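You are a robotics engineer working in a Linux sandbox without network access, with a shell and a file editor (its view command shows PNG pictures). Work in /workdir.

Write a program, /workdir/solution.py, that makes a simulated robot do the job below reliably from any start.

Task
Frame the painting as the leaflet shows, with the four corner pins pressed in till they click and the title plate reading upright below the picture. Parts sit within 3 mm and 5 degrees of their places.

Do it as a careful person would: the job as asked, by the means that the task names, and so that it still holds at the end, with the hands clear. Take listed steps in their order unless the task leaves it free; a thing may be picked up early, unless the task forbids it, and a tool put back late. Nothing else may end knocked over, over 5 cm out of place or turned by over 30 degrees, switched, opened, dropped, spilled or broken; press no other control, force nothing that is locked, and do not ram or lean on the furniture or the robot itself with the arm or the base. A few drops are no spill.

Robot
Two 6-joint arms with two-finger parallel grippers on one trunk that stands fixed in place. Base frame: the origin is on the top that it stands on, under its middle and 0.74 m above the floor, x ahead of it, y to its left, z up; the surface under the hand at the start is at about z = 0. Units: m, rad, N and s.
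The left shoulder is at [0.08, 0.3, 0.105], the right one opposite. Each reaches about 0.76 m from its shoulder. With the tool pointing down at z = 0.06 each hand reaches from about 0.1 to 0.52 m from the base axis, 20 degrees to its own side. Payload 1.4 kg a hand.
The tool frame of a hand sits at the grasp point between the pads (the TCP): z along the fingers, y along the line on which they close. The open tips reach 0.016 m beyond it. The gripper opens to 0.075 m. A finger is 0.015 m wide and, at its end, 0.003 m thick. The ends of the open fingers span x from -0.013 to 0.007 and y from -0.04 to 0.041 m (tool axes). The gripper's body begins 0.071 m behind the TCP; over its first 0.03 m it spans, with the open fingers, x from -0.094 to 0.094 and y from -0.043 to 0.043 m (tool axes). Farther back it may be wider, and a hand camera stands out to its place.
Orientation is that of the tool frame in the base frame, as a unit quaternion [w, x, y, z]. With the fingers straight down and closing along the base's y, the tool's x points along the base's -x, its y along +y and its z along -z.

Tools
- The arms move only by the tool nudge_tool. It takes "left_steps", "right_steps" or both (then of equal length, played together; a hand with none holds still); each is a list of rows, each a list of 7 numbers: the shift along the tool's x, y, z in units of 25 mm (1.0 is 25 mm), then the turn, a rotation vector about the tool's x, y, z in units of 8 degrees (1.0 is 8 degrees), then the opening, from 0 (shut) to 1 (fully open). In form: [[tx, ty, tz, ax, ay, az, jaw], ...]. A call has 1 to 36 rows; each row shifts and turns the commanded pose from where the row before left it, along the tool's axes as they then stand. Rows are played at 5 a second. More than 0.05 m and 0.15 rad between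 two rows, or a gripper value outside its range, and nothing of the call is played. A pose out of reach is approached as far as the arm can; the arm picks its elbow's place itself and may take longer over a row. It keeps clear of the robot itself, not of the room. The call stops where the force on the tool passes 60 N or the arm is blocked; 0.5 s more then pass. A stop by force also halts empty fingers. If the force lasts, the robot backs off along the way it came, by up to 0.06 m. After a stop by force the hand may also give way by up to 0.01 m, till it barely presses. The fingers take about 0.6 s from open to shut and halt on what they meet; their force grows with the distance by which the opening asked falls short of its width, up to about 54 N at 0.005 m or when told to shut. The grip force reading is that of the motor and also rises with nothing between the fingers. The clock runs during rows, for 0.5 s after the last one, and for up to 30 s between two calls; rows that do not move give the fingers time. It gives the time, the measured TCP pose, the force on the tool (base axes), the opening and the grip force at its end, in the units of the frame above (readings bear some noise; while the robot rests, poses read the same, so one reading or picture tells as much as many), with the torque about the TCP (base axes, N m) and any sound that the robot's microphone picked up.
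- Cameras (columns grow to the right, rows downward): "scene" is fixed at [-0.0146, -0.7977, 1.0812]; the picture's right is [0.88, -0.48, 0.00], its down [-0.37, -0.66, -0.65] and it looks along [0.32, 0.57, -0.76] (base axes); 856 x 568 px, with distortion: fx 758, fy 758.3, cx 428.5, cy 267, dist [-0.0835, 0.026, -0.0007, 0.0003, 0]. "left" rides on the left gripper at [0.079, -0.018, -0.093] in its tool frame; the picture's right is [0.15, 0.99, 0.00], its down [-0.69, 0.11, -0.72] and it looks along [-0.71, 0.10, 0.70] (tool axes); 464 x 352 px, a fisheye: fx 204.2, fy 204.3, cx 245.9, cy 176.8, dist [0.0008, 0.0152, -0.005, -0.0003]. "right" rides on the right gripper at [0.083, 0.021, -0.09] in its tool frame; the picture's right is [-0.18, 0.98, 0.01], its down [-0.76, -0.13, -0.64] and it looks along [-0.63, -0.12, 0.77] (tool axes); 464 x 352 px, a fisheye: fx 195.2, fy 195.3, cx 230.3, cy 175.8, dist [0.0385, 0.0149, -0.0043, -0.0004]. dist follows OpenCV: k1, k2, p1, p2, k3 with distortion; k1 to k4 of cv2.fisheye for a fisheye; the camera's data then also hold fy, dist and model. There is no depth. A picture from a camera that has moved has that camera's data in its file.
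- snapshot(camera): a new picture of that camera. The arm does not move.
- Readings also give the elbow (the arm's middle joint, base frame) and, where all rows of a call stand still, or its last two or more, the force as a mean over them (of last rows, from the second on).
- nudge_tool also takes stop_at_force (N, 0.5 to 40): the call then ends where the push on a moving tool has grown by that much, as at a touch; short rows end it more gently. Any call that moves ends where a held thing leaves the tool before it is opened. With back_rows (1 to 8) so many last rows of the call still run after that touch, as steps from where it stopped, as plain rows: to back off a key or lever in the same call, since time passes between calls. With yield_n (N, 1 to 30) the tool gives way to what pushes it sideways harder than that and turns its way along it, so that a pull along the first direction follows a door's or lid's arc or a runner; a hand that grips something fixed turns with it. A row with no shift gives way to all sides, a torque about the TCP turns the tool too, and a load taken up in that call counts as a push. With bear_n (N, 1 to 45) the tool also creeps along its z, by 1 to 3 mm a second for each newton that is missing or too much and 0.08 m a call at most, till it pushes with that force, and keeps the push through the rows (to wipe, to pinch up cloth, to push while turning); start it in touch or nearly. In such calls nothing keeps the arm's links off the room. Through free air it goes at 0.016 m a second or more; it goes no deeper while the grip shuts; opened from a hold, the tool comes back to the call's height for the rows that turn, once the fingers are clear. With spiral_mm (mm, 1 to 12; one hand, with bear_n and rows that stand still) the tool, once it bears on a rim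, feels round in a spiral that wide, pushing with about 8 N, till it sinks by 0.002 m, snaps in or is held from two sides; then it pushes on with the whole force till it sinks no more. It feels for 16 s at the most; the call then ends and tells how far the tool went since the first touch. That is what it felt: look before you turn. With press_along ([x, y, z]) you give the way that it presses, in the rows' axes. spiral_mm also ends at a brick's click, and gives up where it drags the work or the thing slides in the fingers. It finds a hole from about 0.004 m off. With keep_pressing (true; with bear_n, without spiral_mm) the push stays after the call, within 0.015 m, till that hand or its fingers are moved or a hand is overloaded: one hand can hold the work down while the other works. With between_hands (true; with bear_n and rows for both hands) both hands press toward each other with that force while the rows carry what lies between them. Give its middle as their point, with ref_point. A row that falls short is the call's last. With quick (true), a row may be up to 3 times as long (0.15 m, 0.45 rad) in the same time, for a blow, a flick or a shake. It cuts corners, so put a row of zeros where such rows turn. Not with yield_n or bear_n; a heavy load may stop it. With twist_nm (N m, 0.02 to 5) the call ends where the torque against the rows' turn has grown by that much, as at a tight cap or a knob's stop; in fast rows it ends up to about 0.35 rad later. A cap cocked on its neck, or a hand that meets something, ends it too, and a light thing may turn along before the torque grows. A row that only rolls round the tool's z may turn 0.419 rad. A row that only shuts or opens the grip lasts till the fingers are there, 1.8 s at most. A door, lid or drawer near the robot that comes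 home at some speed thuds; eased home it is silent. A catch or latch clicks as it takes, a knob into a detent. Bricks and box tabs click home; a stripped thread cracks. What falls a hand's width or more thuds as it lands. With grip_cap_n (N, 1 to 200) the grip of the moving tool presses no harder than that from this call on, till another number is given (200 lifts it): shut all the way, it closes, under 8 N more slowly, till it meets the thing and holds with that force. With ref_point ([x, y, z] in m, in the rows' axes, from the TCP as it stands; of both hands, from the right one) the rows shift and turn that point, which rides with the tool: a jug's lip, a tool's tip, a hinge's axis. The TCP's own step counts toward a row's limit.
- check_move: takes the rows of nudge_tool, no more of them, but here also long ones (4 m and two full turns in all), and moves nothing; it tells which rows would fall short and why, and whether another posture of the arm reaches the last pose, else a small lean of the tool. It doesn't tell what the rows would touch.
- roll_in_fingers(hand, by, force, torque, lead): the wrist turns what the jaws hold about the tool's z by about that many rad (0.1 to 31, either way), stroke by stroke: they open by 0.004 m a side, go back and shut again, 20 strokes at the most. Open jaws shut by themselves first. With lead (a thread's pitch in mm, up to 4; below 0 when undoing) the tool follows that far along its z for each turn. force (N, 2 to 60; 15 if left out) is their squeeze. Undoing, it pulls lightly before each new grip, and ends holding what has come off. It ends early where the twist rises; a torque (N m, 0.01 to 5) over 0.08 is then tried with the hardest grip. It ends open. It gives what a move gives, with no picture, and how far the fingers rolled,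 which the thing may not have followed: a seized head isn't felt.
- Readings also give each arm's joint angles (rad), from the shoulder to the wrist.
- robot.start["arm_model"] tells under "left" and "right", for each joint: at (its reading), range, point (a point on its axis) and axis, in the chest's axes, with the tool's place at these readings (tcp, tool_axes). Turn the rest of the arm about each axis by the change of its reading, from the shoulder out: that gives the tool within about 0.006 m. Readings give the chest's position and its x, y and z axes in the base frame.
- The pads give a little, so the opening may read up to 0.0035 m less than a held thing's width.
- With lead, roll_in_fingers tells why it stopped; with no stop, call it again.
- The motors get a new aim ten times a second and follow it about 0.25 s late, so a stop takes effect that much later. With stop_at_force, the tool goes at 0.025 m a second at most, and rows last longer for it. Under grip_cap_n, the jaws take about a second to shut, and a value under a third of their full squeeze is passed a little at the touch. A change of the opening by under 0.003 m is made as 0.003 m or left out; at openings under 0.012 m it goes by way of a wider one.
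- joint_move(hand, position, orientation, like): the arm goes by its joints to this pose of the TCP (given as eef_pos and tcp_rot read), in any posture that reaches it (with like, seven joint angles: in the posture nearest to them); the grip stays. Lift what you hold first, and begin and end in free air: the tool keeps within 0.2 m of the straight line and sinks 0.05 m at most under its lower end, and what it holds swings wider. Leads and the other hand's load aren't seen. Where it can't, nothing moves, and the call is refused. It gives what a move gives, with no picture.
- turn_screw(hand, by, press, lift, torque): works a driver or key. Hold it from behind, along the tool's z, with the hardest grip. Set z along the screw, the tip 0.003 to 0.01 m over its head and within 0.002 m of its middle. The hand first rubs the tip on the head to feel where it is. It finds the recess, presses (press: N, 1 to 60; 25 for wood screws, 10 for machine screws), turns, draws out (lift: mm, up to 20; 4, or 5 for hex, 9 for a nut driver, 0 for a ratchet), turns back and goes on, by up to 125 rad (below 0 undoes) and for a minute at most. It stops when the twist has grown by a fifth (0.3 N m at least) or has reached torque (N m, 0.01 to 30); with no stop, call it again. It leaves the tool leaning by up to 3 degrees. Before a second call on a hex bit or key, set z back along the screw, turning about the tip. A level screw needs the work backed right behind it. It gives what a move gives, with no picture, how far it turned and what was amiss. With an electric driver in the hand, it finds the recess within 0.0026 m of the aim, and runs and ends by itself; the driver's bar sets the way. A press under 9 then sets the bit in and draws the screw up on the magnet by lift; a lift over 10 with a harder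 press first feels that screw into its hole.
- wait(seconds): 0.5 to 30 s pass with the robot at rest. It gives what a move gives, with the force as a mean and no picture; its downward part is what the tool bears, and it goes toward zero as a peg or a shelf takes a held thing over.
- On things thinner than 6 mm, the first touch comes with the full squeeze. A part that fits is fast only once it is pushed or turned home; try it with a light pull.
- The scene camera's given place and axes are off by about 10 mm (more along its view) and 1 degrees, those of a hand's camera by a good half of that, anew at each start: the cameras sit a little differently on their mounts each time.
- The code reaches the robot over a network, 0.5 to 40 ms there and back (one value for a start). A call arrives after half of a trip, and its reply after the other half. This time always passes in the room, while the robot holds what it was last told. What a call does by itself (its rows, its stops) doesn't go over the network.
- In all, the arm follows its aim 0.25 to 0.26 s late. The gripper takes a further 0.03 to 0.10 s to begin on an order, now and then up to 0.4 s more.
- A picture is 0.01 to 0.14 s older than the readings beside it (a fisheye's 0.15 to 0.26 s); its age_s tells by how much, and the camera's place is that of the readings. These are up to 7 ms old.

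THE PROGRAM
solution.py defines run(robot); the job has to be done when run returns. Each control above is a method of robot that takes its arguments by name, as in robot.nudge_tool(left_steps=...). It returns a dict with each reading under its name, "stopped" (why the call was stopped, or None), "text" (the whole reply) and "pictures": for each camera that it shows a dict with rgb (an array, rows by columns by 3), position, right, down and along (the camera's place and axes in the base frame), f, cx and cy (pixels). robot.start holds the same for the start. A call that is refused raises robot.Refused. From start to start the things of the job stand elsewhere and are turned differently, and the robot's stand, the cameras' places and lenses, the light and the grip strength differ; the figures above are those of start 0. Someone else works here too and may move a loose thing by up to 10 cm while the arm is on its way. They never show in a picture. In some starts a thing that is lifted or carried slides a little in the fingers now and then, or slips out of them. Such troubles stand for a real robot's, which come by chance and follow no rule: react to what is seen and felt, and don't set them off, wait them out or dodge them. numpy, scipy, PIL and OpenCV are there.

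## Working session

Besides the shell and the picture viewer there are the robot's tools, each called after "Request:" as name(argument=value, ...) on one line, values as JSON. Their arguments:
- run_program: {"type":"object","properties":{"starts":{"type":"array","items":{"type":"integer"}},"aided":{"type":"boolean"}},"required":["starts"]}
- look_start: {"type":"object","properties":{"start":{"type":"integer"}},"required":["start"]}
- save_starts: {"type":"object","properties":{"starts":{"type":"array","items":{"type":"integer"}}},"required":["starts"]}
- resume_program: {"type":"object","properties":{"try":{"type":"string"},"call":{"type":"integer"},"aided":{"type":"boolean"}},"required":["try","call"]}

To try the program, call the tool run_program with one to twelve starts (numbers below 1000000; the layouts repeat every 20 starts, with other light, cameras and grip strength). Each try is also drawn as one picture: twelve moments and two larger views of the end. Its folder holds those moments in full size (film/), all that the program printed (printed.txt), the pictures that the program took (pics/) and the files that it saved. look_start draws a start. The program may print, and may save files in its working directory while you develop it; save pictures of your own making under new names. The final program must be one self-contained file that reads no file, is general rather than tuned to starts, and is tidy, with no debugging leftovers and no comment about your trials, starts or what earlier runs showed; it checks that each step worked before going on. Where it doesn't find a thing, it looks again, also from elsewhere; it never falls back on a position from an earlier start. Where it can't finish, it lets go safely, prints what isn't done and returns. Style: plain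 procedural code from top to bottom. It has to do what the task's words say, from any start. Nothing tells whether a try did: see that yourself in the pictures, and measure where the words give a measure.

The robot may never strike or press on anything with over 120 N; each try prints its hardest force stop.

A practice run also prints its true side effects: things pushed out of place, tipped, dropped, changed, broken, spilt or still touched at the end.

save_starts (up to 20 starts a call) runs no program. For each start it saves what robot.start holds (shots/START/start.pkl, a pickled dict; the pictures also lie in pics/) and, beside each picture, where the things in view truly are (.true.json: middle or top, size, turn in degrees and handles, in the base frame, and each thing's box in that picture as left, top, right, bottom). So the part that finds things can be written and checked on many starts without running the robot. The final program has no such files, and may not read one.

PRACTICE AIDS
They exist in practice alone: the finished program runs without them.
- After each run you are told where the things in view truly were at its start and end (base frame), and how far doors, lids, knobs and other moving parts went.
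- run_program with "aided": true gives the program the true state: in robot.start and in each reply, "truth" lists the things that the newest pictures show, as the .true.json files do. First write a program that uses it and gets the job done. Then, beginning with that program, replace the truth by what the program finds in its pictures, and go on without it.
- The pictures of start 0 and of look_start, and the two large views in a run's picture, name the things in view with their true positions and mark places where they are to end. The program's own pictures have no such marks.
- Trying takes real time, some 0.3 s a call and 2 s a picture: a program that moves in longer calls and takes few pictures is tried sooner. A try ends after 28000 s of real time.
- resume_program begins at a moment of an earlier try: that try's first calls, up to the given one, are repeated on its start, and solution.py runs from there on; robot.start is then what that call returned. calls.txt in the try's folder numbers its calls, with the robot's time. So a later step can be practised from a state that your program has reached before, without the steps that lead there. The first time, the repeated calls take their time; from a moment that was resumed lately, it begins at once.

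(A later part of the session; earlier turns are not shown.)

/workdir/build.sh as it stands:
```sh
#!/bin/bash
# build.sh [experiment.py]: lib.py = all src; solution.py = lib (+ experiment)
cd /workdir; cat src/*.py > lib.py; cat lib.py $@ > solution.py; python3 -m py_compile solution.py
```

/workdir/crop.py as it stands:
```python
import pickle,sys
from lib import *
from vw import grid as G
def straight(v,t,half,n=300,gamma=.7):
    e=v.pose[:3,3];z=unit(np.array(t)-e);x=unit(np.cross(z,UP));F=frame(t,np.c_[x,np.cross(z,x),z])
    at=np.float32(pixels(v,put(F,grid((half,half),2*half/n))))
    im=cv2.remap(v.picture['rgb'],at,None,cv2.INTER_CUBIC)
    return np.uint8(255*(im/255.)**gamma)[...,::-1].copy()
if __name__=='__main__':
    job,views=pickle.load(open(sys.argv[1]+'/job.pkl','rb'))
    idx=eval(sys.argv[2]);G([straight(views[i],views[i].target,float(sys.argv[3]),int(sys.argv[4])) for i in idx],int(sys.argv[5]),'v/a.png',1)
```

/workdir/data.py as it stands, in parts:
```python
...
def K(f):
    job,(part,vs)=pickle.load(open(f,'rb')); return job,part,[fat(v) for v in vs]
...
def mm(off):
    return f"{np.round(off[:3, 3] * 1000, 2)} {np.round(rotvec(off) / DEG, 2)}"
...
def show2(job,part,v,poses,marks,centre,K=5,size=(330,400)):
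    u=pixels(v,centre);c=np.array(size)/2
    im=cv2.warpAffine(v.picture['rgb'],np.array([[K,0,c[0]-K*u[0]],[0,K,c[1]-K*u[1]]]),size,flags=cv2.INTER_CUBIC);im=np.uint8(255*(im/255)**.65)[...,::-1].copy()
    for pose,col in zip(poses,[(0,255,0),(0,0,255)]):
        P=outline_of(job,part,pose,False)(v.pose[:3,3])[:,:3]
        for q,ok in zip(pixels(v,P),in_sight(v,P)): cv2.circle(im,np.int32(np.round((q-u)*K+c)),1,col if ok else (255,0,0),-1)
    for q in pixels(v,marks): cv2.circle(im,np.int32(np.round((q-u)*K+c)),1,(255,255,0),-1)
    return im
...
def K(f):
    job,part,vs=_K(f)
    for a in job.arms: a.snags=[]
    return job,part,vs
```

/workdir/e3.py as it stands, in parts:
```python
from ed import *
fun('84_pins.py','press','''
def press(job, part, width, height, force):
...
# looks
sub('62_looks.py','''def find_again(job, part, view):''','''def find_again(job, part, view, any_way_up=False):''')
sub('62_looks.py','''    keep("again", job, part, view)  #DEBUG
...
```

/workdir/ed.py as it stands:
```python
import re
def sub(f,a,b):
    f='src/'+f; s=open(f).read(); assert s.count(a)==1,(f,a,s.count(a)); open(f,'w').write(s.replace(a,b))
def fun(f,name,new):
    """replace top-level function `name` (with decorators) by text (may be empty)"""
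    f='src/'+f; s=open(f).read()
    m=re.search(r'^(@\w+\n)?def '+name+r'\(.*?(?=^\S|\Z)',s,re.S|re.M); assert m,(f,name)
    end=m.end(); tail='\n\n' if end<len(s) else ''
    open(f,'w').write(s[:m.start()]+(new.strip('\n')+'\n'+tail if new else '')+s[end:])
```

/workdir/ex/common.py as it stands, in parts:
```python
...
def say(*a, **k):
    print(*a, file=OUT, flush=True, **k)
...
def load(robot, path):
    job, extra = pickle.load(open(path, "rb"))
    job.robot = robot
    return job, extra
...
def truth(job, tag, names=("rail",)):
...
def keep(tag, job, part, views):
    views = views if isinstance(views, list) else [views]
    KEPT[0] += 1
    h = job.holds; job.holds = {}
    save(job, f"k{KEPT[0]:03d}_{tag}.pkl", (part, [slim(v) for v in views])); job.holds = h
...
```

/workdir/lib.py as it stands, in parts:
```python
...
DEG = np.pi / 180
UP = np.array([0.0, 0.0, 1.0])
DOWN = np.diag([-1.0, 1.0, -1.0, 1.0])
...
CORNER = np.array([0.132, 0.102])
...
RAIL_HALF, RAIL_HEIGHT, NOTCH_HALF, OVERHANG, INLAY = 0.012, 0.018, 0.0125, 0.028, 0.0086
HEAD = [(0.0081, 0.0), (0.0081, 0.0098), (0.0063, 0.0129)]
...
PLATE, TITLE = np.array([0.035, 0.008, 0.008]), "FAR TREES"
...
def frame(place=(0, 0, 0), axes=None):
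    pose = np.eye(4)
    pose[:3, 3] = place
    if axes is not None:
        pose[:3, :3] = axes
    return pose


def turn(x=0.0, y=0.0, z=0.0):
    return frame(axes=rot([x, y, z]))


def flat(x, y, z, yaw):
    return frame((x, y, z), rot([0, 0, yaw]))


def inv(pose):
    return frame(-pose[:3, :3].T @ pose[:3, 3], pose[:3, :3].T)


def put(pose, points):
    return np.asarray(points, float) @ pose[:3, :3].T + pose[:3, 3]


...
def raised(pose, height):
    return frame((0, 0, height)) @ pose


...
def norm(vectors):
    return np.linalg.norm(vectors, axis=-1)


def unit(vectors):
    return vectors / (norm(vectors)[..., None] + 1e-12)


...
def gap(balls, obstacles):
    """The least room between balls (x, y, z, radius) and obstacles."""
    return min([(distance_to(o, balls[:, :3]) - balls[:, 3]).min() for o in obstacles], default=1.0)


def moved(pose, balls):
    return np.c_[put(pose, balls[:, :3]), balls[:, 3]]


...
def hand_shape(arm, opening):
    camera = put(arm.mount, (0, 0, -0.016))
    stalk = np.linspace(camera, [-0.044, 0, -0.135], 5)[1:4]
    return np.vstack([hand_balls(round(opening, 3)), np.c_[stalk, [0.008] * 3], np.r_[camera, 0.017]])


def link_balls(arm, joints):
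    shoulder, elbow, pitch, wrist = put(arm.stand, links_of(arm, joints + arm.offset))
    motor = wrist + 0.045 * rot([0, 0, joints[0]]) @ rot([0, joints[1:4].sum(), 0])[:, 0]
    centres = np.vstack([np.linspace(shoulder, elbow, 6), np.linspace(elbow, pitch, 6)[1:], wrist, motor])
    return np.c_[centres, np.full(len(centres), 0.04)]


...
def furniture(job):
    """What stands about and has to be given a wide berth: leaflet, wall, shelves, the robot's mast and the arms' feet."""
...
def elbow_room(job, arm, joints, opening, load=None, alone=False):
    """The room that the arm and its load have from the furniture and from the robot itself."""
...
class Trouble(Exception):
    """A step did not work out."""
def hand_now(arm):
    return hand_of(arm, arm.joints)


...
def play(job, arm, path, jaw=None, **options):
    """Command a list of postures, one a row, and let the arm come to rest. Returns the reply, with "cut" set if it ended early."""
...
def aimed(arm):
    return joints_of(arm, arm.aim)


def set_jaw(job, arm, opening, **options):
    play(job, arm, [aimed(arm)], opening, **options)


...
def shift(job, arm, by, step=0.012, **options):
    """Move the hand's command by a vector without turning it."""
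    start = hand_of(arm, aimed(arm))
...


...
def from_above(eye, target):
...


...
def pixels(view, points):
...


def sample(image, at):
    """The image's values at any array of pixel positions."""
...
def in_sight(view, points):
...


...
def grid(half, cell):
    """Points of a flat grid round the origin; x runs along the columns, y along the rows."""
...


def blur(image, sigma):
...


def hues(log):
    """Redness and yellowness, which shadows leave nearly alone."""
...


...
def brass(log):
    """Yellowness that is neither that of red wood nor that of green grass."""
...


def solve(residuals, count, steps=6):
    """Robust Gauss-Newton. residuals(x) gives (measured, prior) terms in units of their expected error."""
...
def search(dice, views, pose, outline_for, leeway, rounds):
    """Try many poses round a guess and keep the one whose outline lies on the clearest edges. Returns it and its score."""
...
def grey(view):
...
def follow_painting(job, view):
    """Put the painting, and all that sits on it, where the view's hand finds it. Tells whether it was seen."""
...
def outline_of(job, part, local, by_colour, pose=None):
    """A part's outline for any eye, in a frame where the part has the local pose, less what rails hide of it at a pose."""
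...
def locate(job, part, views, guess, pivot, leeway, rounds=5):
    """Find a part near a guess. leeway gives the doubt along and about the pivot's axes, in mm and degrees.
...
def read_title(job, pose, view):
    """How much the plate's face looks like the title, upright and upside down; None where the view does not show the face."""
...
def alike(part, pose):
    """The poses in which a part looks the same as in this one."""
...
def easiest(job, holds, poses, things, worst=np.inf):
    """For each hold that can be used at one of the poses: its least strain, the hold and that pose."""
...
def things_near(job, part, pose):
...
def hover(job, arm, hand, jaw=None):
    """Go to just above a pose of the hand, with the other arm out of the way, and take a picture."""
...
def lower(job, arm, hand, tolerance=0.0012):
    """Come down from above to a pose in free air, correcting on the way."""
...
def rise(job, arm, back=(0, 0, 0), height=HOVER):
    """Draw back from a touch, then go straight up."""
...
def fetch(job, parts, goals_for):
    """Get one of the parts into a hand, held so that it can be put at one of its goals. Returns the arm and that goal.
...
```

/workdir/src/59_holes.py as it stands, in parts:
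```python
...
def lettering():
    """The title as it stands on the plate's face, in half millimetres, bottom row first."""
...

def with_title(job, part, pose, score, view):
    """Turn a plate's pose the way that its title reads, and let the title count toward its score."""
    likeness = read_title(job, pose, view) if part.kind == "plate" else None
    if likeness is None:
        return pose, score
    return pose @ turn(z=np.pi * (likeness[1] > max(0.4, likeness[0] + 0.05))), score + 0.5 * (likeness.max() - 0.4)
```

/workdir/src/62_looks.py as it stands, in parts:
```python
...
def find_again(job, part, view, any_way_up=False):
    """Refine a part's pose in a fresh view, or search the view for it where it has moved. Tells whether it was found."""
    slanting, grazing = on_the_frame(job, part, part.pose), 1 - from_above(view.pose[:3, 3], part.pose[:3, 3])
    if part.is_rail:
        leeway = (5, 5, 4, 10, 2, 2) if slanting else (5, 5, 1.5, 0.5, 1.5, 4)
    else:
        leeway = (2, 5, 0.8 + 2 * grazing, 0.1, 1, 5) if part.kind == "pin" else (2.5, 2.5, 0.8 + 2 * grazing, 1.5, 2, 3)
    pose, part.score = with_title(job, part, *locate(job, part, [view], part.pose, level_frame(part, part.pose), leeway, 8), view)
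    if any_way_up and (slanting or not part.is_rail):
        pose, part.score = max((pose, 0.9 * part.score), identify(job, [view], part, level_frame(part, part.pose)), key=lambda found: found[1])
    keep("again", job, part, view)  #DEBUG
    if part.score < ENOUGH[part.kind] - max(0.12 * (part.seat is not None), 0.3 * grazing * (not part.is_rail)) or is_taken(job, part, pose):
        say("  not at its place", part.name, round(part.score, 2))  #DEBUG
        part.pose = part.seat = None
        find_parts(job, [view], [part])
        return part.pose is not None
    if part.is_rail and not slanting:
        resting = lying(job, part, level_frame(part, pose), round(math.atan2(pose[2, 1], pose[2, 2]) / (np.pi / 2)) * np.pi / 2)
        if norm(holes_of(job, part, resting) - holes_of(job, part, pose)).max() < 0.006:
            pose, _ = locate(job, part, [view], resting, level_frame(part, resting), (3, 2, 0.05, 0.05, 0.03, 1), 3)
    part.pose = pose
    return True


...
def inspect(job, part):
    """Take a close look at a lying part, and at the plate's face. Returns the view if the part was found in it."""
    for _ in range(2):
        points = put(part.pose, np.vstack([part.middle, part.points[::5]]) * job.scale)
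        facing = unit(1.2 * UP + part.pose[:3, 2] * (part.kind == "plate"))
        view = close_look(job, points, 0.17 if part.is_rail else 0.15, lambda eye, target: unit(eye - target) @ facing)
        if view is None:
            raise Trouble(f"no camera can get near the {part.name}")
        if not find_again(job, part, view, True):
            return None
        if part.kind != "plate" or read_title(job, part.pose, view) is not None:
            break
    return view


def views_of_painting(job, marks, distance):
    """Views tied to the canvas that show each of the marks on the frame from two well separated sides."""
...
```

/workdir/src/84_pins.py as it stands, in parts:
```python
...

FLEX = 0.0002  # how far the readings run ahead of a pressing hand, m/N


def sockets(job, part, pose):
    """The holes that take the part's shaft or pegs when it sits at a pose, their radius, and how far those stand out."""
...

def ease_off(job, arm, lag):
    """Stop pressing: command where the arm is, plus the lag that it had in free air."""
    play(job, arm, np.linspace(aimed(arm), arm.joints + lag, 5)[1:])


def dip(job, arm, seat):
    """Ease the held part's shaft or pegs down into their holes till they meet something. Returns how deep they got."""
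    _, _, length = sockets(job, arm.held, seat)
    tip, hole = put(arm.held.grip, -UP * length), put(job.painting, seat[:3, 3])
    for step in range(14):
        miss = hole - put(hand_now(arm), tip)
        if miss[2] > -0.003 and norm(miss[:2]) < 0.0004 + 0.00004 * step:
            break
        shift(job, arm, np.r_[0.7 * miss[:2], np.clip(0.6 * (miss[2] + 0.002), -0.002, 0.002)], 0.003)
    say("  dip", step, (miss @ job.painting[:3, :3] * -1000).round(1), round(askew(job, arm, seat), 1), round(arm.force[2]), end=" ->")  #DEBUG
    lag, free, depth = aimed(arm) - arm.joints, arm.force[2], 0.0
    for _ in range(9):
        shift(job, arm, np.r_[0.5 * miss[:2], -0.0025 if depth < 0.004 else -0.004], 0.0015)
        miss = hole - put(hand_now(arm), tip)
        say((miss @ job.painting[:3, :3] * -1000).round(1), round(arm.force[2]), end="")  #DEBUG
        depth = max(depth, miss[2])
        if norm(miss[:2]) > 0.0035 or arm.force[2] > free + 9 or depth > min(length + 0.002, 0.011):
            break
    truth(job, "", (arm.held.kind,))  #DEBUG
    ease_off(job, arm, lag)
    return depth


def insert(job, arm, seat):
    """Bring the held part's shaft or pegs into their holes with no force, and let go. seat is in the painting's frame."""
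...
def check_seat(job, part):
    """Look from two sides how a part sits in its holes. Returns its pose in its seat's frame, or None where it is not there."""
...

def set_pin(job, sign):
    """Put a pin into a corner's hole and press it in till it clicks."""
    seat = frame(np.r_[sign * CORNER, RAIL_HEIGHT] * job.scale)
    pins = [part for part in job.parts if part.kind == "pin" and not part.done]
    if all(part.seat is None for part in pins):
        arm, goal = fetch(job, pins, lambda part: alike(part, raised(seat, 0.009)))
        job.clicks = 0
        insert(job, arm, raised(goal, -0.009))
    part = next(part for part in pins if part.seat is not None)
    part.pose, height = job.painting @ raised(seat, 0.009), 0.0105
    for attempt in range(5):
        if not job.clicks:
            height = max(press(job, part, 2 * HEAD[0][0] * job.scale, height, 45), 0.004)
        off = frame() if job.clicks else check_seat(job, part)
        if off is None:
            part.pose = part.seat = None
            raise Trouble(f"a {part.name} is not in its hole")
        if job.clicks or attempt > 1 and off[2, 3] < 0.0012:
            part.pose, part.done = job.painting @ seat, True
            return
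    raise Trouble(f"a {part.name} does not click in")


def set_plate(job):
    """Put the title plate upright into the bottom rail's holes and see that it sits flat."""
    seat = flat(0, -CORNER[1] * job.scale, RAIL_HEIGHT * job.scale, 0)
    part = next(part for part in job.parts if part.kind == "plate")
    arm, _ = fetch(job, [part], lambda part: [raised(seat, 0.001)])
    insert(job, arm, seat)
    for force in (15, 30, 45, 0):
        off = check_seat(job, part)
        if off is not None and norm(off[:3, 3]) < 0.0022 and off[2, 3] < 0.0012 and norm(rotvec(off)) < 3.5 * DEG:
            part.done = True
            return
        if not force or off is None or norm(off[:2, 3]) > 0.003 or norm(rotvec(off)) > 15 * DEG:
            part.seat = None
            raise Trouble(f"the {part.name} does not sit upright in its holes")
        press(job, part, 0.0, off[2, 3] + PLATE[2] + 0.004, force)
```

```bash
cd /workdir && cat > e5.py <<'E'
from ed import *
sub('84_pins.py','''FLEX = 0.0002  # how far the readings run ahead of a pressing hand, m/N


''','')
fun('84_pins.py','ease_off','''
def ease_off(job, arm, lag):
    """Stop pressing: command where the arm is, plus the lag that it had in free air. A bent arm springs back, and needs that again."""
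    for again in range(3):
        if not again or arm.force[2] > 7:
            play(job, arm, np.linspace(aimed(arm), arm.joints + lag, 5)[1:])
''')
sub('84_pins.py','''    lag, free, depth = aimed(arm) - arm.joints, arm.force[2], 0.0
    for _ in range(9):
        shift(job, arm, np.r_[0.5 * miss[:2], -0.0025 if depth < 0.004 else -0.004], 0.0015)
''','''    lag, free, depth = aimed(arm) - arm.joints, arm.force[2], 0.0
    for _ in range(10):
        shift(job, arm, np.r_[0.5 * miss[:2], -0.0025], 0.0015)
''')
sub('84_pins.py',"if norm(miss[:2]) > 0.0035 or arm.force[2] > free + 9 or depth","if norm(miss[:2]) > 0.0025 or arm.force[2] > free + 4.5 or depth")
fun('84_pins.py','press','''
def press(job, part, width, force):
    """Press a part down in its seat till it clicks or up to a force.

    With a width it is gripped, across the way that it was last gripped, and set straight; else shut fingertips push on its top.
    """
    def spot():
        return frame(put(part.pose, UP * (0.0055 if width else part.points[:, 2].max() + 0.003)), job.painting[:3, :3])

    hands = [turn(z=yaw * DEG) @ turn(y=lean * DEG) @ DOWN @ frame((width / 10 or 0.0035 * np.tanh(lean / 8), 0, 0))
             for yaw, lean in product(range(0, 360, 15), range(-35, 36, 5))]
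    holds = [SimpleNamespace(arm=arm, hand=hand, width=width, cost=6 * norm(hand[:2, 2]) + 2 * abs(hand[:3, 1] @ part.squared))
             for arm, hand in product(job.arms, hands)]
    options = easiest(job, holds, [spot()], things_near(job, part, part.pose))
    if not options:
        raise Trouble(f"no hand can press on the {part.name}")
    arm, hand = options[0][1].arm, options[0][1].hand
    view = hover(job, arm, spot() @ hand, 0.05)
    follow_painting(job, view)
    pose, score = locate(job, part, [view], part.pose, job.painting @ raised(part.seat, -0.004), (0.4, 0.4, 3, 8, 8, 0.5), 14)
    keep("press", job, part, view)  #DEBUG
    part.pose, part.squared = pose if score > 0.45 else part.pose, hand[:3, 1]
    hand = spot() @ hand
    set_jaw(job, arm, 2.2 * width)
    lower(job, arm, hand)
    lag, clicks = aimed(arm) - arm.joints, job.clicks
    set_jaw(job, arm, 0.0)
    there, aside = abs(arm.opening - width) < 0.004, (job.painting @ part.seat - spot())[:3, 3] * [1, 1, 0]
    say("  press", arm.name, round(score, 2), mm(inv(job.painting @ frame(part.seat[:3, 3])) @ pose), hand[:3, 2].round(2), arm.opening, end="")  #DEBUG
    if there and width and norm(aside) > 0.002:
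        shift(job, arm, aside, 0.0015)
    for _ in range(18):
        if there and job.clicks == clicks and arm.force[2] < force:
            shift(job, arm, -0.004 * UP, 0.002)
            say(((hand_now(arm) - hand)[:3, 3] @ job.painting[:3, :3] * 1000).round().astype(int), round(arm.force[2]), end="")  #DEBUG
    ease_off(job, arm, lag)
    set_jaw(job, arm, 1.8 * width)
    rise(job, arm)
    truth(job, "", (part.kind,))  #DEBUG
''')
fun('84_pins.py','set_pin','''
def set_pin(job, sign):
    """Put a pin into a corner's hole and press it in till it clicks."""
    seat = frame(np.r_[sign * CORNER, RAIL_HEIGHT] * job.scale)
    pins = [part for part in job.parts if part.kind == "pin" and not part.done]
    if all(part.seat is None for part in pins):
        arm, goal = fetch(job, pins, lambda part: alike(part, raised(seat, 0.009)))
        job.clicks = 0
        insert(job, arm, raised(goal, -0.009))
    part = next(part for part in pins if part.seat is not None)
    part.pose, straight = job.painting @ raised(seat, 0.011), False
    for force in (28, 35, 45, 45, 45):
        if not job.clicks:
            press(job, part, 0.0 if straight else 2 * HEAD[0][0] * job.scale, force)
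        off = frame() if job.clicks else check_seat(job, part)
        if off is None:
            part.pose = part.seat = None
            raise Trouble(f"a {part.name} is not in its hole")
        if job.clicks or straight and force > 40 and off[2, 3] < 0.0012:
            part.pose, part.done = job.painting @ seat, True
            return
        straight = off[2, 3] < (0.002 if straight else 0.011) and norm(off[:2, 3]) < 0.0025
    raise Trouble(f"a {part.name} does not click in")
''')
E
python3 e5.py; ./build.sh; ls runs/049_start33/k*seat.pkl | tail -2; python3 - <<'E'
from data import *
rows=[]
for f in ['runs/049_start25/k083_seat.pkl','runs/049_start25/k088_seat.pkl',sorted(glob.glob('runs/049_start33/k*seat.pkl'))[-1],'runs/049_start24/k122_seat.pkl']:
    job,part,vs=K(f); seat=job.painting@part.seat
    print(f,len(vs),[ (read_title(job,seat,v), round(from_above(v.pose[:3,3],seat[:3,3]),2)) for v in vs],mm(inv(seat)@part.pose))
    rows.append(np.hstack([show2(job,part,v,[part.pose,seat],seat[None,:3,3],seat[:3,3],K=4,size=(560,260)) for v in vs[:2]]))
cv2.imwrite('v/a.png',np.vstack(rows))
E
```

```text
runs/049_start33/k103_seat.pkl
runs/049_start33/k109_seat.pkl
runs/049_start25/k083_seat.pkl 2 [(array([0.626, 0.296], dtype=float32), np.float64(0.69)), (array([0.648, 0.315], dtype=float32), np.float64(0.79))] [-0.07  0.1   0.07] [-1.43 -0.13  0.18]
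runs/049_start25/k088_seat.pkl 2 [(array([0.664, 0.273], dtype=float32), np.float64(0.79)), (array([0.676, 0.29 ], dtype=float32), np.float64(0.7))] [-0.82  0.64  0.2 ] [-0.95  0.15  0.  ]
runs/049_start33/k109_seat.pkl 2 [(array([0.631, 0.279], dtype=float32), np.float64(0.83)), (array([0.648, 0.298], dtype=float32), np.float64(0.82))] [ 0.7  -3.71  3.71] [3.26 0.83 0.03]
runs/049_start24/k122_seat.pkl 2 [(array([0.621, 0.355], dtype=float32), np.float64(0.74)), (array([0.619, 0.284], dtype=float32), np.float64(0.92))] [-0.92  0.13  0.6 ] [-2.73  0.51 -0.44]
```

View /workdir/v/a.png

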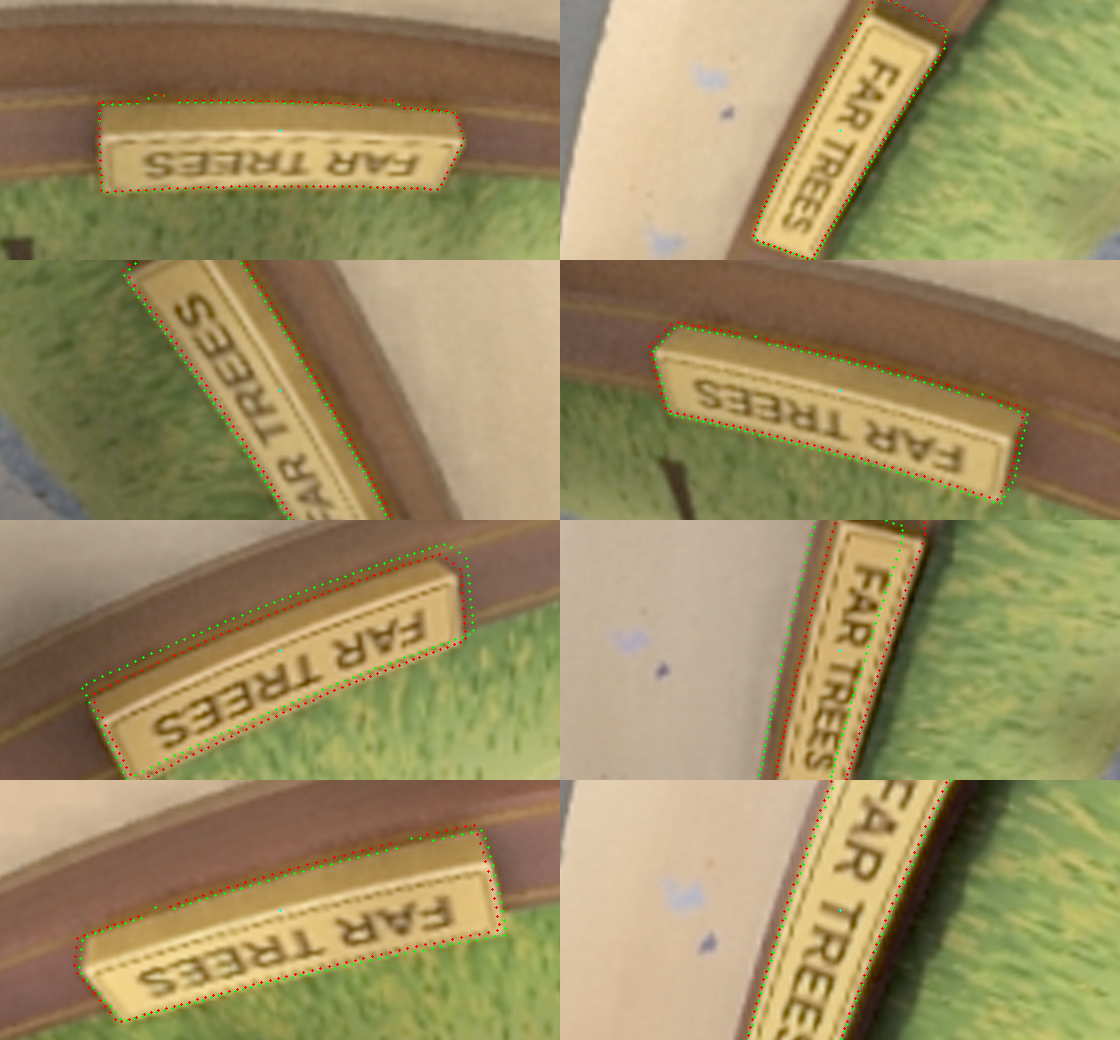

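```bash
cd /workdir && python3 - <<'E'
from data import *
for f in ['runs/049_start25/k083_seat.pkl','runs/049_start25/k088_seat.pkl',sorted(glob.glob('runs/049_start33/k*seat.pkl'))[-1],'runs/049_start24/k122_seat.pkl']:
    job,part,vs=K(f); seat=job.painting@part.seat
    for v in vs:
        out=[]
        for n,p in dict(face=(0.031,0,.008),side=(0,-.008,.004),rail=(.05,0,0),grass=(0,.04,-.014),board=(0,-.04,-.027)).items():
            l=sample(blur(v.log,.8),pixels(v,put(seat,np.array([p])*job.scale)))[0]
            out.append(f"{n} {hues(l).round(2)} {brass(l):.2f}")
        print(v.arm.name,*out, round(search(job.dice,[v],seat,outline_of(job,part,frame(),True,seat),np.r_[[.0005]*3,[.01]*3],5)[1],2))
E
```

```text
right face [0.03 0.35] 0.33 side [0.1  0.47] 0.39 rail [ 0.18 -0.01] -0.16 grass [-0.25  0.46] -0.17 board [-0.    0.04] 0.04 0.58
right face [0.03 0.34] 0.32 side [0.07 0.37] 0.32 rail [0.21 0.02] -0.14 grass [-0.29  0.45] -0.33 board [-0.01  0.02] 0.03 0.67
right face [0.07 0.39] 0.33 side [0.1  0.44] 0.36 rail [ 0.15 -0.02] -0.13 grass [-0.25  0.44] -0.19 board [-0.01  0.03] 0.04 0.52
right face [0.04 0.35] 0.32 side [0.1  0.43] 0.35 rail [0.21 0.01] -0.16 grass [-0.28  0.45] -0.29 board [0. 0.] 0.00 0.53
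right face [0.1  0.43] 0.35 side [0.16 0.5 ] 0.37 rail [0.25 0.06] -0.14 grass [-0.29  0.54] -0.23 board [0. 0.] 0.00 0.56
right face [0.09 0.41] 0.34 side [0.16 0.5 ] 0.37 rail [0.24 0.06] -0.13 grass [-0.29  0.5 ] -0.27 board [-0.01 -0.03] -0.02 0.67
left face [-0.    0.37] 0.38 side [0.1 0.5] 0.43 rail [ 0.23 -0.06] -0.24 grass [-0.33  0.62] -0.26 board [0. 0.] 0.00 0.8
left face [-0.    0.37] 0.37 side [0.02 0.22] 0.20 rail [ 0.21 -0.06] -0.23 grass [-0.33  0.56] -0.32 board [-0.01 -0.01] 0.00 0.88
```

```bash
cd /workdir && cat > e5.py <<'E'
from ed import *
fun('59_holes.py','read_title','''
def ink_on(job, pose, view, half):
    """A flat picture of the plane of the plate's face, or None where the view does not show it."""
    face = put(pose, (grid(half, 0.0005) + UP * PLATE[2]) * job.scale)
    if unit(view.pose[:3, 3] - pose[:3, 3]) @ pose[:3, 2] < 0.35 or in_sight(view, face).mean() < 0.8:
        return None
    return -sample(grey(view), pixels(view, face))
''')
fun('59_holes.py','with_title','''
def with_title(job, part, pose, score, view):
    """Turn a plate's pose the way that its title reads, and let the title count toward its score."""
    ink = ink_on(job, pose, view, (0.034, 0.009)) if part.kind == "plate" else None
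    if ink is None:
        return pose, score
    upright, inverted = (cv2.matchTemplate(way_up, lettering(), cv2.TM_CCOEFF_NORMED).max() for way_up in (ink, ink[::-1, ::-1].copy()))
    return pose @ turn(z=np.pi * (inverted > max(0.4, upright + 0.05))), score + 0.5 * (max(upright, inverted) - 0.4)


def title_shift(job, pose, views):
    """How far from a pose the plate lies by its title, in that pose's axes; None unless two views show the title upright there."""
    normal, total, count = 0.02 * np.eye(3), np.zeros(3), 0
    for view in views:
        ink = ink_on(job, pose, view, (0.039, 0.016))
        if ink is not None:
            matches = cv2.matchTemplate(ink, lettering(), cv2.TM_CCOEFF_NORMED)
            _, likeness, _, peak = cv2.minMaxLoc(matches)
            way = unit(put(inv(pose), view.pose[:3, 3]))
            across = (np.eye(3) - np.outer(way, way)) * (likeness > 0.47)
            normal += across
            total += across[:, :2] @ (peak - np.subtract(matches.shape[::-1], 1) / 2) * 0.0005
            count += across.any()
    return np.linalg.solve(normal, total) if count > 1 else None
''')
sub('62_looks.py',"read_title(job, part.pose, view) is not None","ink_on(job, part.pose, view, PLATE[:2]) is not None")
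fun('84_pins.py','check_seat','''
def see_pin(job, part):
    """Look from two sides how a pin sits in its hole. Returns its pose in its seat's frame, or None where it is not there."""
    views = views_of_painting(job, sockets(job, part, raised(job.painting @ part.seat, 0.008))[0], 0.15)
    seat = job.painting @ part.seat
    fits = [locate(job, part, views, raised(seat, height), raised(seat, -0.004), (1.2, 1.2, 3, 5, 5, 1), 12) for height in (0, 0.006, 0.012, 0.018)]
    part.pose, score = max(fits, key=lambda found: found[1])
    say("  seat", part.name, round(score, 2), mm(inv(seat) @ part.pose)); keep("seat", job, part, views)  #DEBUG
    return inv(seat) @ part.pose if score > 0.45 else None
''')
sub('84_pins.py',"else check_seat(job, part)","else see_pin(job, part)")
fun('84_pins.py','set_plate','''
def set_plate(job):
    """Put the title plate upright into the bottom rail's holes and see that it sits flat."""
    seat = flat(0, -CORNER[1] * job.scale, RAIL_HEIGHT * job.scale, 0)
    part = next(part for part in job.parts if part.kind == "plate")
    if part.seat is None:
        arm, _ = fetch(job, [part], lambda part: [raised(seat, 0.001)])
        insert(job, arm, seat)
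    for force in (12, 20, 35, 0):
        views = views_of_painting(job, sockets(job, part, raised(job.painting @ seat, 0.008))[0], 0.15)
        off = title_shift(job, job.painting @ seat, views)
        say("  plate", off); keep("seat", job, part, views)  #DEBUG
        if off is not None and norm(off[:2]) < 0.003:
            part.pose, part.done = job.painting @ seat @ frame(off), off[2] < 0.0015
            if part.done:
                return
            if force:
                press(job, part, 0.0, force)
    part.seat = None
    raise Trouble(f"the {part.name} does not sit upright in its holes")
''')
E
python3 e5.py; ./build.sh; python3 - <<'E'
from data import *
for f in sorted(glob.glob('runs/04*/k*seat.pkl')):
    job,part,vs=K(f)
    if part.kind!='plate': continue
    seat=job.painting@part.seat
    print(f,*[None if o is None else (o*1000).round(1) for o in [title_shift(job,seat@p,vs) for p in (frame(),frame((0,0,-.004)),frame((.002,0,-.008)),turn(y=.17),turn(z=np.pi),turn(z=.1),frame((0,.02,0)))]])
E
```

```text
runs/049_start24/k122_seat.pkl [-1.1  0.6  0.5] [-0.9  0.5  5.1] [-3.4  0.5 10.2] None None None None
runs/049_start25/k083_seat.pkl [-0.2 -0.2  0.8] [-0.  -0.2  5.5] [-2.4  0.1 10. ] None None None None
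runs/049_start25/k088_seat.pkl [-1.   0.3  0.9] [-0.8  0.4  5.5] [-3.4  1.   9.4] None None None None
runs/049_start33/k109_seat.pkl [0.8 0.4 1. ] [0.9 0.3 5.2] [-1.1  0.5  9.9] None None None None
```

```bash
cd /workdir && cat > sq.sh <<'E'
sed -E 's/ +/ /g; s/\[ /[/g; s/ \]/]/g; s/\. / /g; s/\.\]/]/g; s/corne \[-?[01] -?[01] 1[23]\] y-?[0-9]+ t[01]( \|)?//g' | cut -c1-${1:-330}
E
sed -n '/MARK sort_long/,/call 403/p' runs/049_start24/out.txt | bash sq.sh | head -50
```

```text
=== MARK sort_long_rails call 70 t 168.5 real 134 cpu 32
plan long rail [-0.212 -0.07 -0.009] (2.7, True)
take long rail left score 0.76 [0.35 0.18 -0.15] [-0.11 0.02 -0.47] cost 2.7 [0.16 0.01 -0.99]
 opening 0.0216 0.0227 [-0.04 0.28 1.18] [-0.04 0 0.22]
 in hand 0.56 [1.38 0.07 2.05] [-0.01 1.48 0.32] 0.0216
 see long rail True [[3.7, -0.1, -0.2], [3.7, -0.7, -0.2]]
 T paint [0 -1 -2] long [4 -1 9] y0 t0
plan long rail [-0.279 0.006 -0.009] (2.4, True)
take long rail left score 0.79 [11.62 -2.84 -0.16] [0.06 -0.02 0.16] cost 2.4 [0 -0 -1]
plan long rail [-0.277 0.006 -0.009] (2.4, True)
take long rail left score 0.79 [10.34 0.81 -0.09] [-0.08 -0.01 -0.38] cost 2.4 [0 0 -1]
plan long rail [-0.277 0.007 -0.008] (2.4, True)
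take long rail left score 0.74 [-4.85 -0.34 -0] [-0.04 -0.02 0.64] cost 2.4 [0 0 -1]
 opening 0.0221 0.0227 [-1.61 0.32 -0.98] [0.06 -0.26 -0.27]
 in hand 0.82 [1.19 -0.12 0.61] [-0.37 0.75 -0.01] 0.0221
 see long rail True [[-2.8, 0.4, -0.1], [-2.8, -0.5, -0.1]]
 T paint [-1 -0 -2] drill [-3 -0 9] y0 t0 | long [4 -1 9] y0 t0
plan short rail [0.292 0.13 -0.009] (3.3, True)
take short rail right score 0.85 [1.16 -1.17 -0.4] [0.11 -0.01 0.32] cost 3.3 [0.29 0.1 -0.95]
 opening 0.022 0.0227 [-1.05 -0.16 -0.22] [-0.21 -0.18 0.14]
 in hand 0.67 [-2.4 0.48 2.63] [-0.16 0.28 0.19] 0.022
 lowered [10.1 -12.3 17.8] 0.1 swept [-5.5 -11.1 20] -0.59 down [-5.4 -10.5 12.7] 7.27 back [-0.4 -9.1 12.3] 5.63 see short rail True [[-4.2, -8.1, 7.5], [3.0, -8.3, 7.7]]
 T paint [0 1 -2] drill [-4 -0 9] y0 t0 | long [4 -1 9] y0 t0 | short [-0 -7 17] y-2 t0
 poke left [0 0 -1] [-0.26 0.97 0] [-0.8 0.2 -0.6] [-2.55 4.63 -0.46]
 see short rail True [[-4.6, 0.5, 4.5], [1.7, 0.4, 3.3]]
 T paint [1 1 -1] drill [-4 -0 9] y0 t0 | long [3 1 9] y0 t0 | short [2 0 13] y-2 t22
 draw short rail right 0.0015 [9 -1.7 -3.3]
 see short rail True [[-4.4, 0.3, 2.4], [1.8, 0.2, 4.0]]
 T paint [-0 1 -0] drill [-3 -0 9] y0 t0 | long [2 1 9] y0 t0 | short [2 1 13] y-2 t22
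 draw short rail right 0.0015 [9 -1.9 -2.5]
 see short rail True [[-3.5, -0.4, 2.7], [1.3, -0.5, 4.1]]
 T paint [-1 2 -3] drill [-3 -0 9] y0 t0 | long [2 1 9] y0 t0 | short [2 1 13] y-2 t22
TROUBLE the short rail does not drop into the notches
=== MARK build_frame call 218 t 481.4 real 410 cpu 54
clear short rail 2.5526501553352383
take short rail left score 0.69 [-7.16 -0.39 -0.8] [0.2 0.38 0.23] cost 2.6 [0.15 0 -0.99]
 opening 0.0217 0.0227 [0.22 1.69 1.92] [0.08 -0.12 0.28]
 in hand 0.73 [1.85 0.01 0.28] [0.01 2.29 0] 0.0217
 see long rail False [[9.0, -2.2, 0.0], [9.0, 1.8, -0.0]]
 T paint [0 -0 -5] drill [2 0 9] y0 t0 | long [7 7 9] y-2 t0
TROUBLE the long rail does not lie as it should
=== MARK build_frame call 242 t 542.7 real 470 cpu 70
plan long rail [0.006 0.104 0.002] (3.2, True)
take long rail left score 0.65 [-2.49 -0.78 0.31] [0.08 -0.01 0.36] cost 3.2 [0 -0.16 -0.99]
 opening 0.0218 0.0227 [0.31 -0.23 -1.01] [0.06 0.31 -0.22]
 in hand 0.6 [-0.65 -0.17 3.08] [0.2 -0.06 0.2] 0.0218
 see long rail True [[-0.2, 2.1, -0.3], [-0.2, 0.6, -0.2]]
 T paint [-2 -0 -3] drill [1 0 9] y0 t0 | long [0 2 9] y0 t0
 draw long rail left 0.0034 [1.6 -9.6 -2.5]
 see long rail True [[-0.0, -0.3, -0.2], [-0.0, -0.4, -0.5]]
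```

```bash
cd /workdir && sed -n '/MARK sort_long/,/call 495/p' runs/049_start33/out.txt | grep -v "^plan" | bash sq.sh | head -48; grep -n -B8 "blocked" runs/049_start33/out.txt | bash sq.sh | head -14; sed -n '972,979p' runs/049_start33/calls.txt | cut -c1-250
```

```text
=== MARK sort_long_rails call 69 t 160.5 real 121 cpu 29
take long rail left score 0.75 [1.52 0.57 -1.16] [-0 0.04 0.06] cost 6.8 [0.58 -0.06 -0.81]
 opening 0.0217 0.0224 [-0.3 0.45 0.71] [-0 0.06 -0.17]
 in hand 0.45 [-2.91 -0.2 1.37] [-0.18 -0.97 -0.21] 0.0217
 see long rail True [[5.2, -0.3, -0.3], [5.2, -0.7, -0.1]]
 T paint [1 -1 -1] long [5 -0 9] y0 t0
take long rail left score 0.84 [3.29 2.4 -0.53] [-0.04 -0.01 0.12] cost 2.6 [0.15 -0.02 -0.99]
 opening 0.0217 0.0224 [0.08 -0.28 0.6] [0.19 -0.09 -0.3]
 in hand 0.76 [1.77 -0.09 1.93] [-0.1 1 -0.72] 0.0217
 see long rail True [[8.6, 0.0, -0.3], [8.6, 0.4, -0.3]]
 T paint [1 -0 -2] drill [8 -0 9] y0 t0 | long [5 -0 9] y0 t0
TROUBLE the long rail does not lie along the canvas
=== MARK build_frame call 129 t 281.6 real 232 cpu 41
 see long rail True [[5.2, -0.7, -0.3], [5.2, -0.3, 0.0]]
 T paint [-0 -1 -1] drill [8 -0 9] y0 t0 | long [5 -0 9] y0 t0
take long rail right score 0.82 [0.48 -0.22 0.08] [0.01 -0 -0.06] cost 3.1 [0.02 0.16 -0.99]
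 opening 0.0217 0.0224 [0.32 1.01 0.86] [-0.19 0.33 -0.02]
 in hand 0.84 [1.58 0.03 -0.46] [-0.26 0.23 0.24] 0.0217
 see long rail True [[0.5, -0.0, -0.3], [0.5, 0.4, -0.2]]
 T paint [1 2 -1] drill [0 -0 9] y0 t0 | long [5 -0 9] y0 t0
take short rail right score 0.82 [1.1 -0.99 -0.16] [-0.03 0.03 -0.27] cost 2.9 [0.15 -0.02 -0.99]
 opening 0.0217 0.0224 [0.26 0.41 -0.45] [-0.08 -0.18 0.28]
 in hand 0.53 [-3.64 -0.07 3.75] [0.21 1.05 -0.05] 0.0217
 lowered [11.1 -11.9 17.7] 1.3 swept [-3.1 -9.2 16.9] -1.33 down [-3.3 -8.5 10.5] 7.43 back [5.7 -11.9 9.7] 3.25 see short rail True [[4.6, -12.3, 7.6], [5.5, -12.3, 8.2]]
 T paint [2 1 -1] drill [4 -2 9] y-1 t0 | long [5 -0 9] y0 t0 | short [5 -13 17] y0 t0
 poke right [0.04 0.17 -0.98] [0.25 0.95 0.17] [2.5 -0.3 -0.6] [-3.08 -2.42 -0.2]
 see short rail True [[4.9, 0.9, 0.0], [4.9, 0.9, -0.9]]
 T paint [-1 3 -1] drill [4 -1 9] y0 t0 | long [5 1 9] y0 t0 | short [5 1 9] y0 t0
take short rail right score 0.71 [1.27 0.38 -0.93] [0.24 0.03 0.3] cost 4.9 [0.58 -0.07 -0.81]
 opening 0.0219 0.0224 [1.63 -0.72 0.18] [-0.12 0.59 -0.43]
 in hand 0.36 [-3.52 1.26 -2.4] [-0.48 3.16 -0.88] 0.0217
 lowered [-1.7 -9.6 22.5] 9.86 swept [9.1 -12.3 20.6] 2.05 down [13.4 -10.8 13.5] 2.86 back [6.6 -12.3 13.3] 5.82 see short rail True [[4.8, -10.9, 7.1], [10.2, -11.0, 7.8]]
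 T paint [0 1 -1] drill [5 -2 9] y0 t0 | long [10 1 9] y0 t0 | short [6 -12 17] y-1 t0 | short [9 0 9] y-1 t0
 poke left [-0.09 0.15 -0.98] [-0.49 0.85 0.17] [0.1 0.7 -2.3] [-5.14 2.68 -0.54]
 see short rail True [[4.6, -0.1, 3.2], [10.4, -0.2, 3.1]]
 T paint [-3 0 -2] drill [5 -1 9] y-1 t0 | long [11 1 9] y-1 t0 | short [7 1 13] y-2 t4 | short [9 -1 9] y-2 t0
 draw short rail left 0.0015 [-8 -0.4 -2.8]
 see short rail True [[5.1, 0.1, 2.4], [10.7, 0.0, 2.5]]
 T paint [-1 2 -2] drill [6 -1 9] y-1 t0 | long [10 1 9] y-1 t0 | short [7 -0 13] y-2 t2 | short [9 0 9] y-2 t0
 draw short rail left 0.0015 [-8.1 0 -2.1]
 see short rail True [[4.8, 0.2, 3.2], [9.9, 0.1, 3.6]]
 T paint [-1 2 -1] drill [6 -1 9] y-1 t0 | long [10 1 9] y-1 t0 | short [7 -0 13] y-2 t2 | short [9 0 9] y-2 t0
TROUBLE the short rail does not drop into the notches
=== MARK build_frame call 314 t 651.1 real 591 cpu 64
clear short rail 2.425284352192545
take short rail left score 0.87 [-0.02 2.21 0.84] [-2.64 0.61 -0.04] cost 2.4 [0.14 0.02 -0.99]
 opening 0.022 0.0224 [-0.43 0.18 0.65] [-0.21 -0.07 0.21]
 in hand 0.79 [-1.94 0.32 1.34] [-0.03 0.34 -0.06] 0.022
150- T paint [2 3 -2]   corne [1 0 22] y-6 t2
151- press right 0.86 [0.16 0.24 9.29] [-1.26 1.08 0] [0 0 -1] 0.0105 0.0148[-1 0 0] 7[0 -1 -3] 13[0 0 -4] 19 ! 944 {'heard': 'snap'} None
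152-[0 0 -10] 16 T paint [2 2 -1] corne [-2 0 12] y40 t0 | corne [-1 -2 12] y-5 t1
153-=== MARK set_pin call 948 t 1904.3 real 1948 cpu 169
154-plan corner pin [0.354 -0.131 -0] None
155- poke right [-0.61 0.28 -0.74] [-0.52 0.56 0.64] [5.8 13.3 9.3] [7.34 -1.8 10.89]
156-plan corner pin [0.352 -0.131 -0.001] None
157- poke right [-0.44 0.47 -0.77] [-0.52 0.56 0.64] [1.1 -0.2 4.3] [1.49 0.79 0.36]
158: ! 977 {} stopped in row 3 (right hand): the arm was blocked (hand on the robot's body); the commanded pose is now the measured one
159:TROUBLE the right arm was held up: stopped in row 3 (right hand): the arm was blocked (hand on the robot's body); the commanded pose is now the measured one
972 1970.1 s nudge_tool
973 1972.0 s nudge_tool
974 1973.4 s nudge_tool
975 1974.5 s nudge_tool
976 1977.3 s nudge_tool
977 1978.6 s nudge_tool
978 1984.5 s nudge_tool
979 1984.5 s snapshot
```

```bash
cd /workdir && ls runs/049_start33/ | grep -v "^k\|^m" ; ls runs/049_start33/film; ls runs/049_start33/pics | wc -l; sed -n '159,175p' runs/049_start33/out.txt | bash sq.sh 200; python3 - <<'E'
from data import *
job,_=pickle.load(open('runs/049_start33/m977.pkl','rb'))
arm=job.arms[1]; print(arm.joints, hand_now(arm), arm.force, arm.opening, arm.jaw)
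print(elbow_room(job,arm,arm.joints,0.0),elbow_room(job,arm,arm.joints,0.075))
for op in (0,.075):
    hand, links = moved(hand_now(arm), hand_shape(arm,op)), link_balls(arm, arm.joints)
    print([round(gap(hand,[f]),3) for f in furniture(job)],[round(gap(links[4:],[f]),3) for f in furniture(job)], (cdist(hand[:,:3],links[:6,:3])-hand[:,3,None]-links[:6,3]).min())
print(links, hand[-6:])
E
```

```text
calls.txt
film
film.png
out.txt
pics
printed.txt
solution.py
00_0s.png
01_112s.png
02_456s.png
03_758s.png
04_1005s.png
05_1441s.png
06_1671s.png
07_1904s.png
08_2190s.png
09_2392s.png
10_3121s.png
11_3358s.png
760
TROUBLE the right arm was held up: stopped in row 3 (right hand): the arm was blocked (hand on the robot's body); the commanded pose is now the measured one
=== MARK set_pin call 977 t 1978.6 real 1999 cpu 174
plan corner pin [0.348 -0.135 -0.001] None
 poke right [-0.44 0.47 -0.77] [-0.52 0.56 0.64] [1 -0.5 5] [1.46 0.5 1.75]
plan corner pin [0.349 -0.134 -0.001] None
 poke right [0.34 -0.01 -0.94] [0.94 -0.03 0.34] [8.6 -4.9 1.2] [1.84 2.29 -0.47]
plan corner pin [0.352 -0.135 -0.001] None
 poke right [-0.55 0.34 -0.77] [-0.65 0.4 0.64] [1.6 4.9 8.7] [7.08 -3.95 10.26]
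plan corner pin [0.351 -0.14 -0.001] (9.2, False)
take corner pin right score 0.89 [-2.53 2.3 1.41] [-0.36 0 -0.46] cost 9.2 [0.13 -0.48 -0.87]
 opening 0.0327 0.033 [1 0.61 -0.43] [-0.4 0.33 0.04]
 in hand 0.89 [-1.12 0.18 -0.02] [0.05 -0.17 -0.17] 0.0327
plan corner pin [0.278 0.02 -0.001] (3.9, True)
take corner pin right score 0.9 [0.15 -0.33 0.03] [0.37 0.02 -0.51] cost 3.9 [0.39 -0.44 -0.81]
 opening 0.0146 0.0151 [-0.93 0.32 0.49] [0.02 -0.21 0.4]
 in hand 0.82 [1.33 -0.06 0.06] [0.01 -0.04 -0.11] 0.0146
 view right True [[1.8, 1.4, -1.2]] [11 -8 3] view left True [[2.5, -1.6, -1.5]] [-8 -18 13] sight 0.88 [0.42 1.96 31.93] [0.5 -0.04 0.2] change [0.44 -2.73 -0.56] [0.11 0.38 -0.4]
[-1.216 -0.325  2.455 -1.975  0.684 -1.318] [[ 0.655  0.493  0.573  0.234]
 [ 0.381 -0.87   0.312 -0.364]
 [ 0.652  0.014 -0.758  0.042]
 [ 0.     0.     0.     1.   ]] [ 1.8 -2.7  0.7] 0.0749 0.075
-0.0017549847684280324 -0.019139655218779004
[np.float64(0.324), np.float64(0.498), np.float64(0.987), np.float64(0.282), np.float64(0.584), np.float64(-0.002)] [np.float64(0.461), np.float64(0.6), np.float64(0.857), np.float64(0.12), np.float64(0.479), np.float64(0.028)] 0.042363895840723746
[np.float64(0.323), np.float64(0.498), np.float64(0.957), np.float64(0.259), np.float64(0.557), np.float64(-0.019)] [np.float64(0.461), np.float64(0.6), np.float64(0.857), np.float64(0.12), np.float64(0.479), np.float64(0.028)] 0.034793305102298035
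[[ 0.06  -0.325  0.108  0.04 ]
 [ 0.054 -0.309  0.158  0.04 ]
 [ 0.048 -0.293  0.208  0.04 ]
 [ 0.042 -0.277  0.258  0.04 ]
 [ 0.036 -0.261  0.308  0.04 ]
 [ 0.03  -0.245  0.358  0.04 ]
 [ 0.045 -0.286  0.331  0.04 ]
 [ 0.06  -0.326  0.304  0.04 ]
 [ 0.075 -0.366  0.278  0.04 ]
 [ 0.09  -0.406  0.251  0.04 ]
 [ 0.105 -0.446  0.224  0.04 ]
 [ 0.101 -0.438  0.151  0.04 ]
 [ 0.117 -0.479  0.144  0.04 ]] [[ 0.131 -0.421  0.112  0.032]
 [ 0.108 -0.434  0.142  0.032]
 [ 0.214 -0.395  0.175  0.008]
 [ 0.185 -0.404  0.155  0.008]
 [ 0.157 -0.414  0.135  0.008]
 [ 0.242 -0.385  0.195  0.017]]
```

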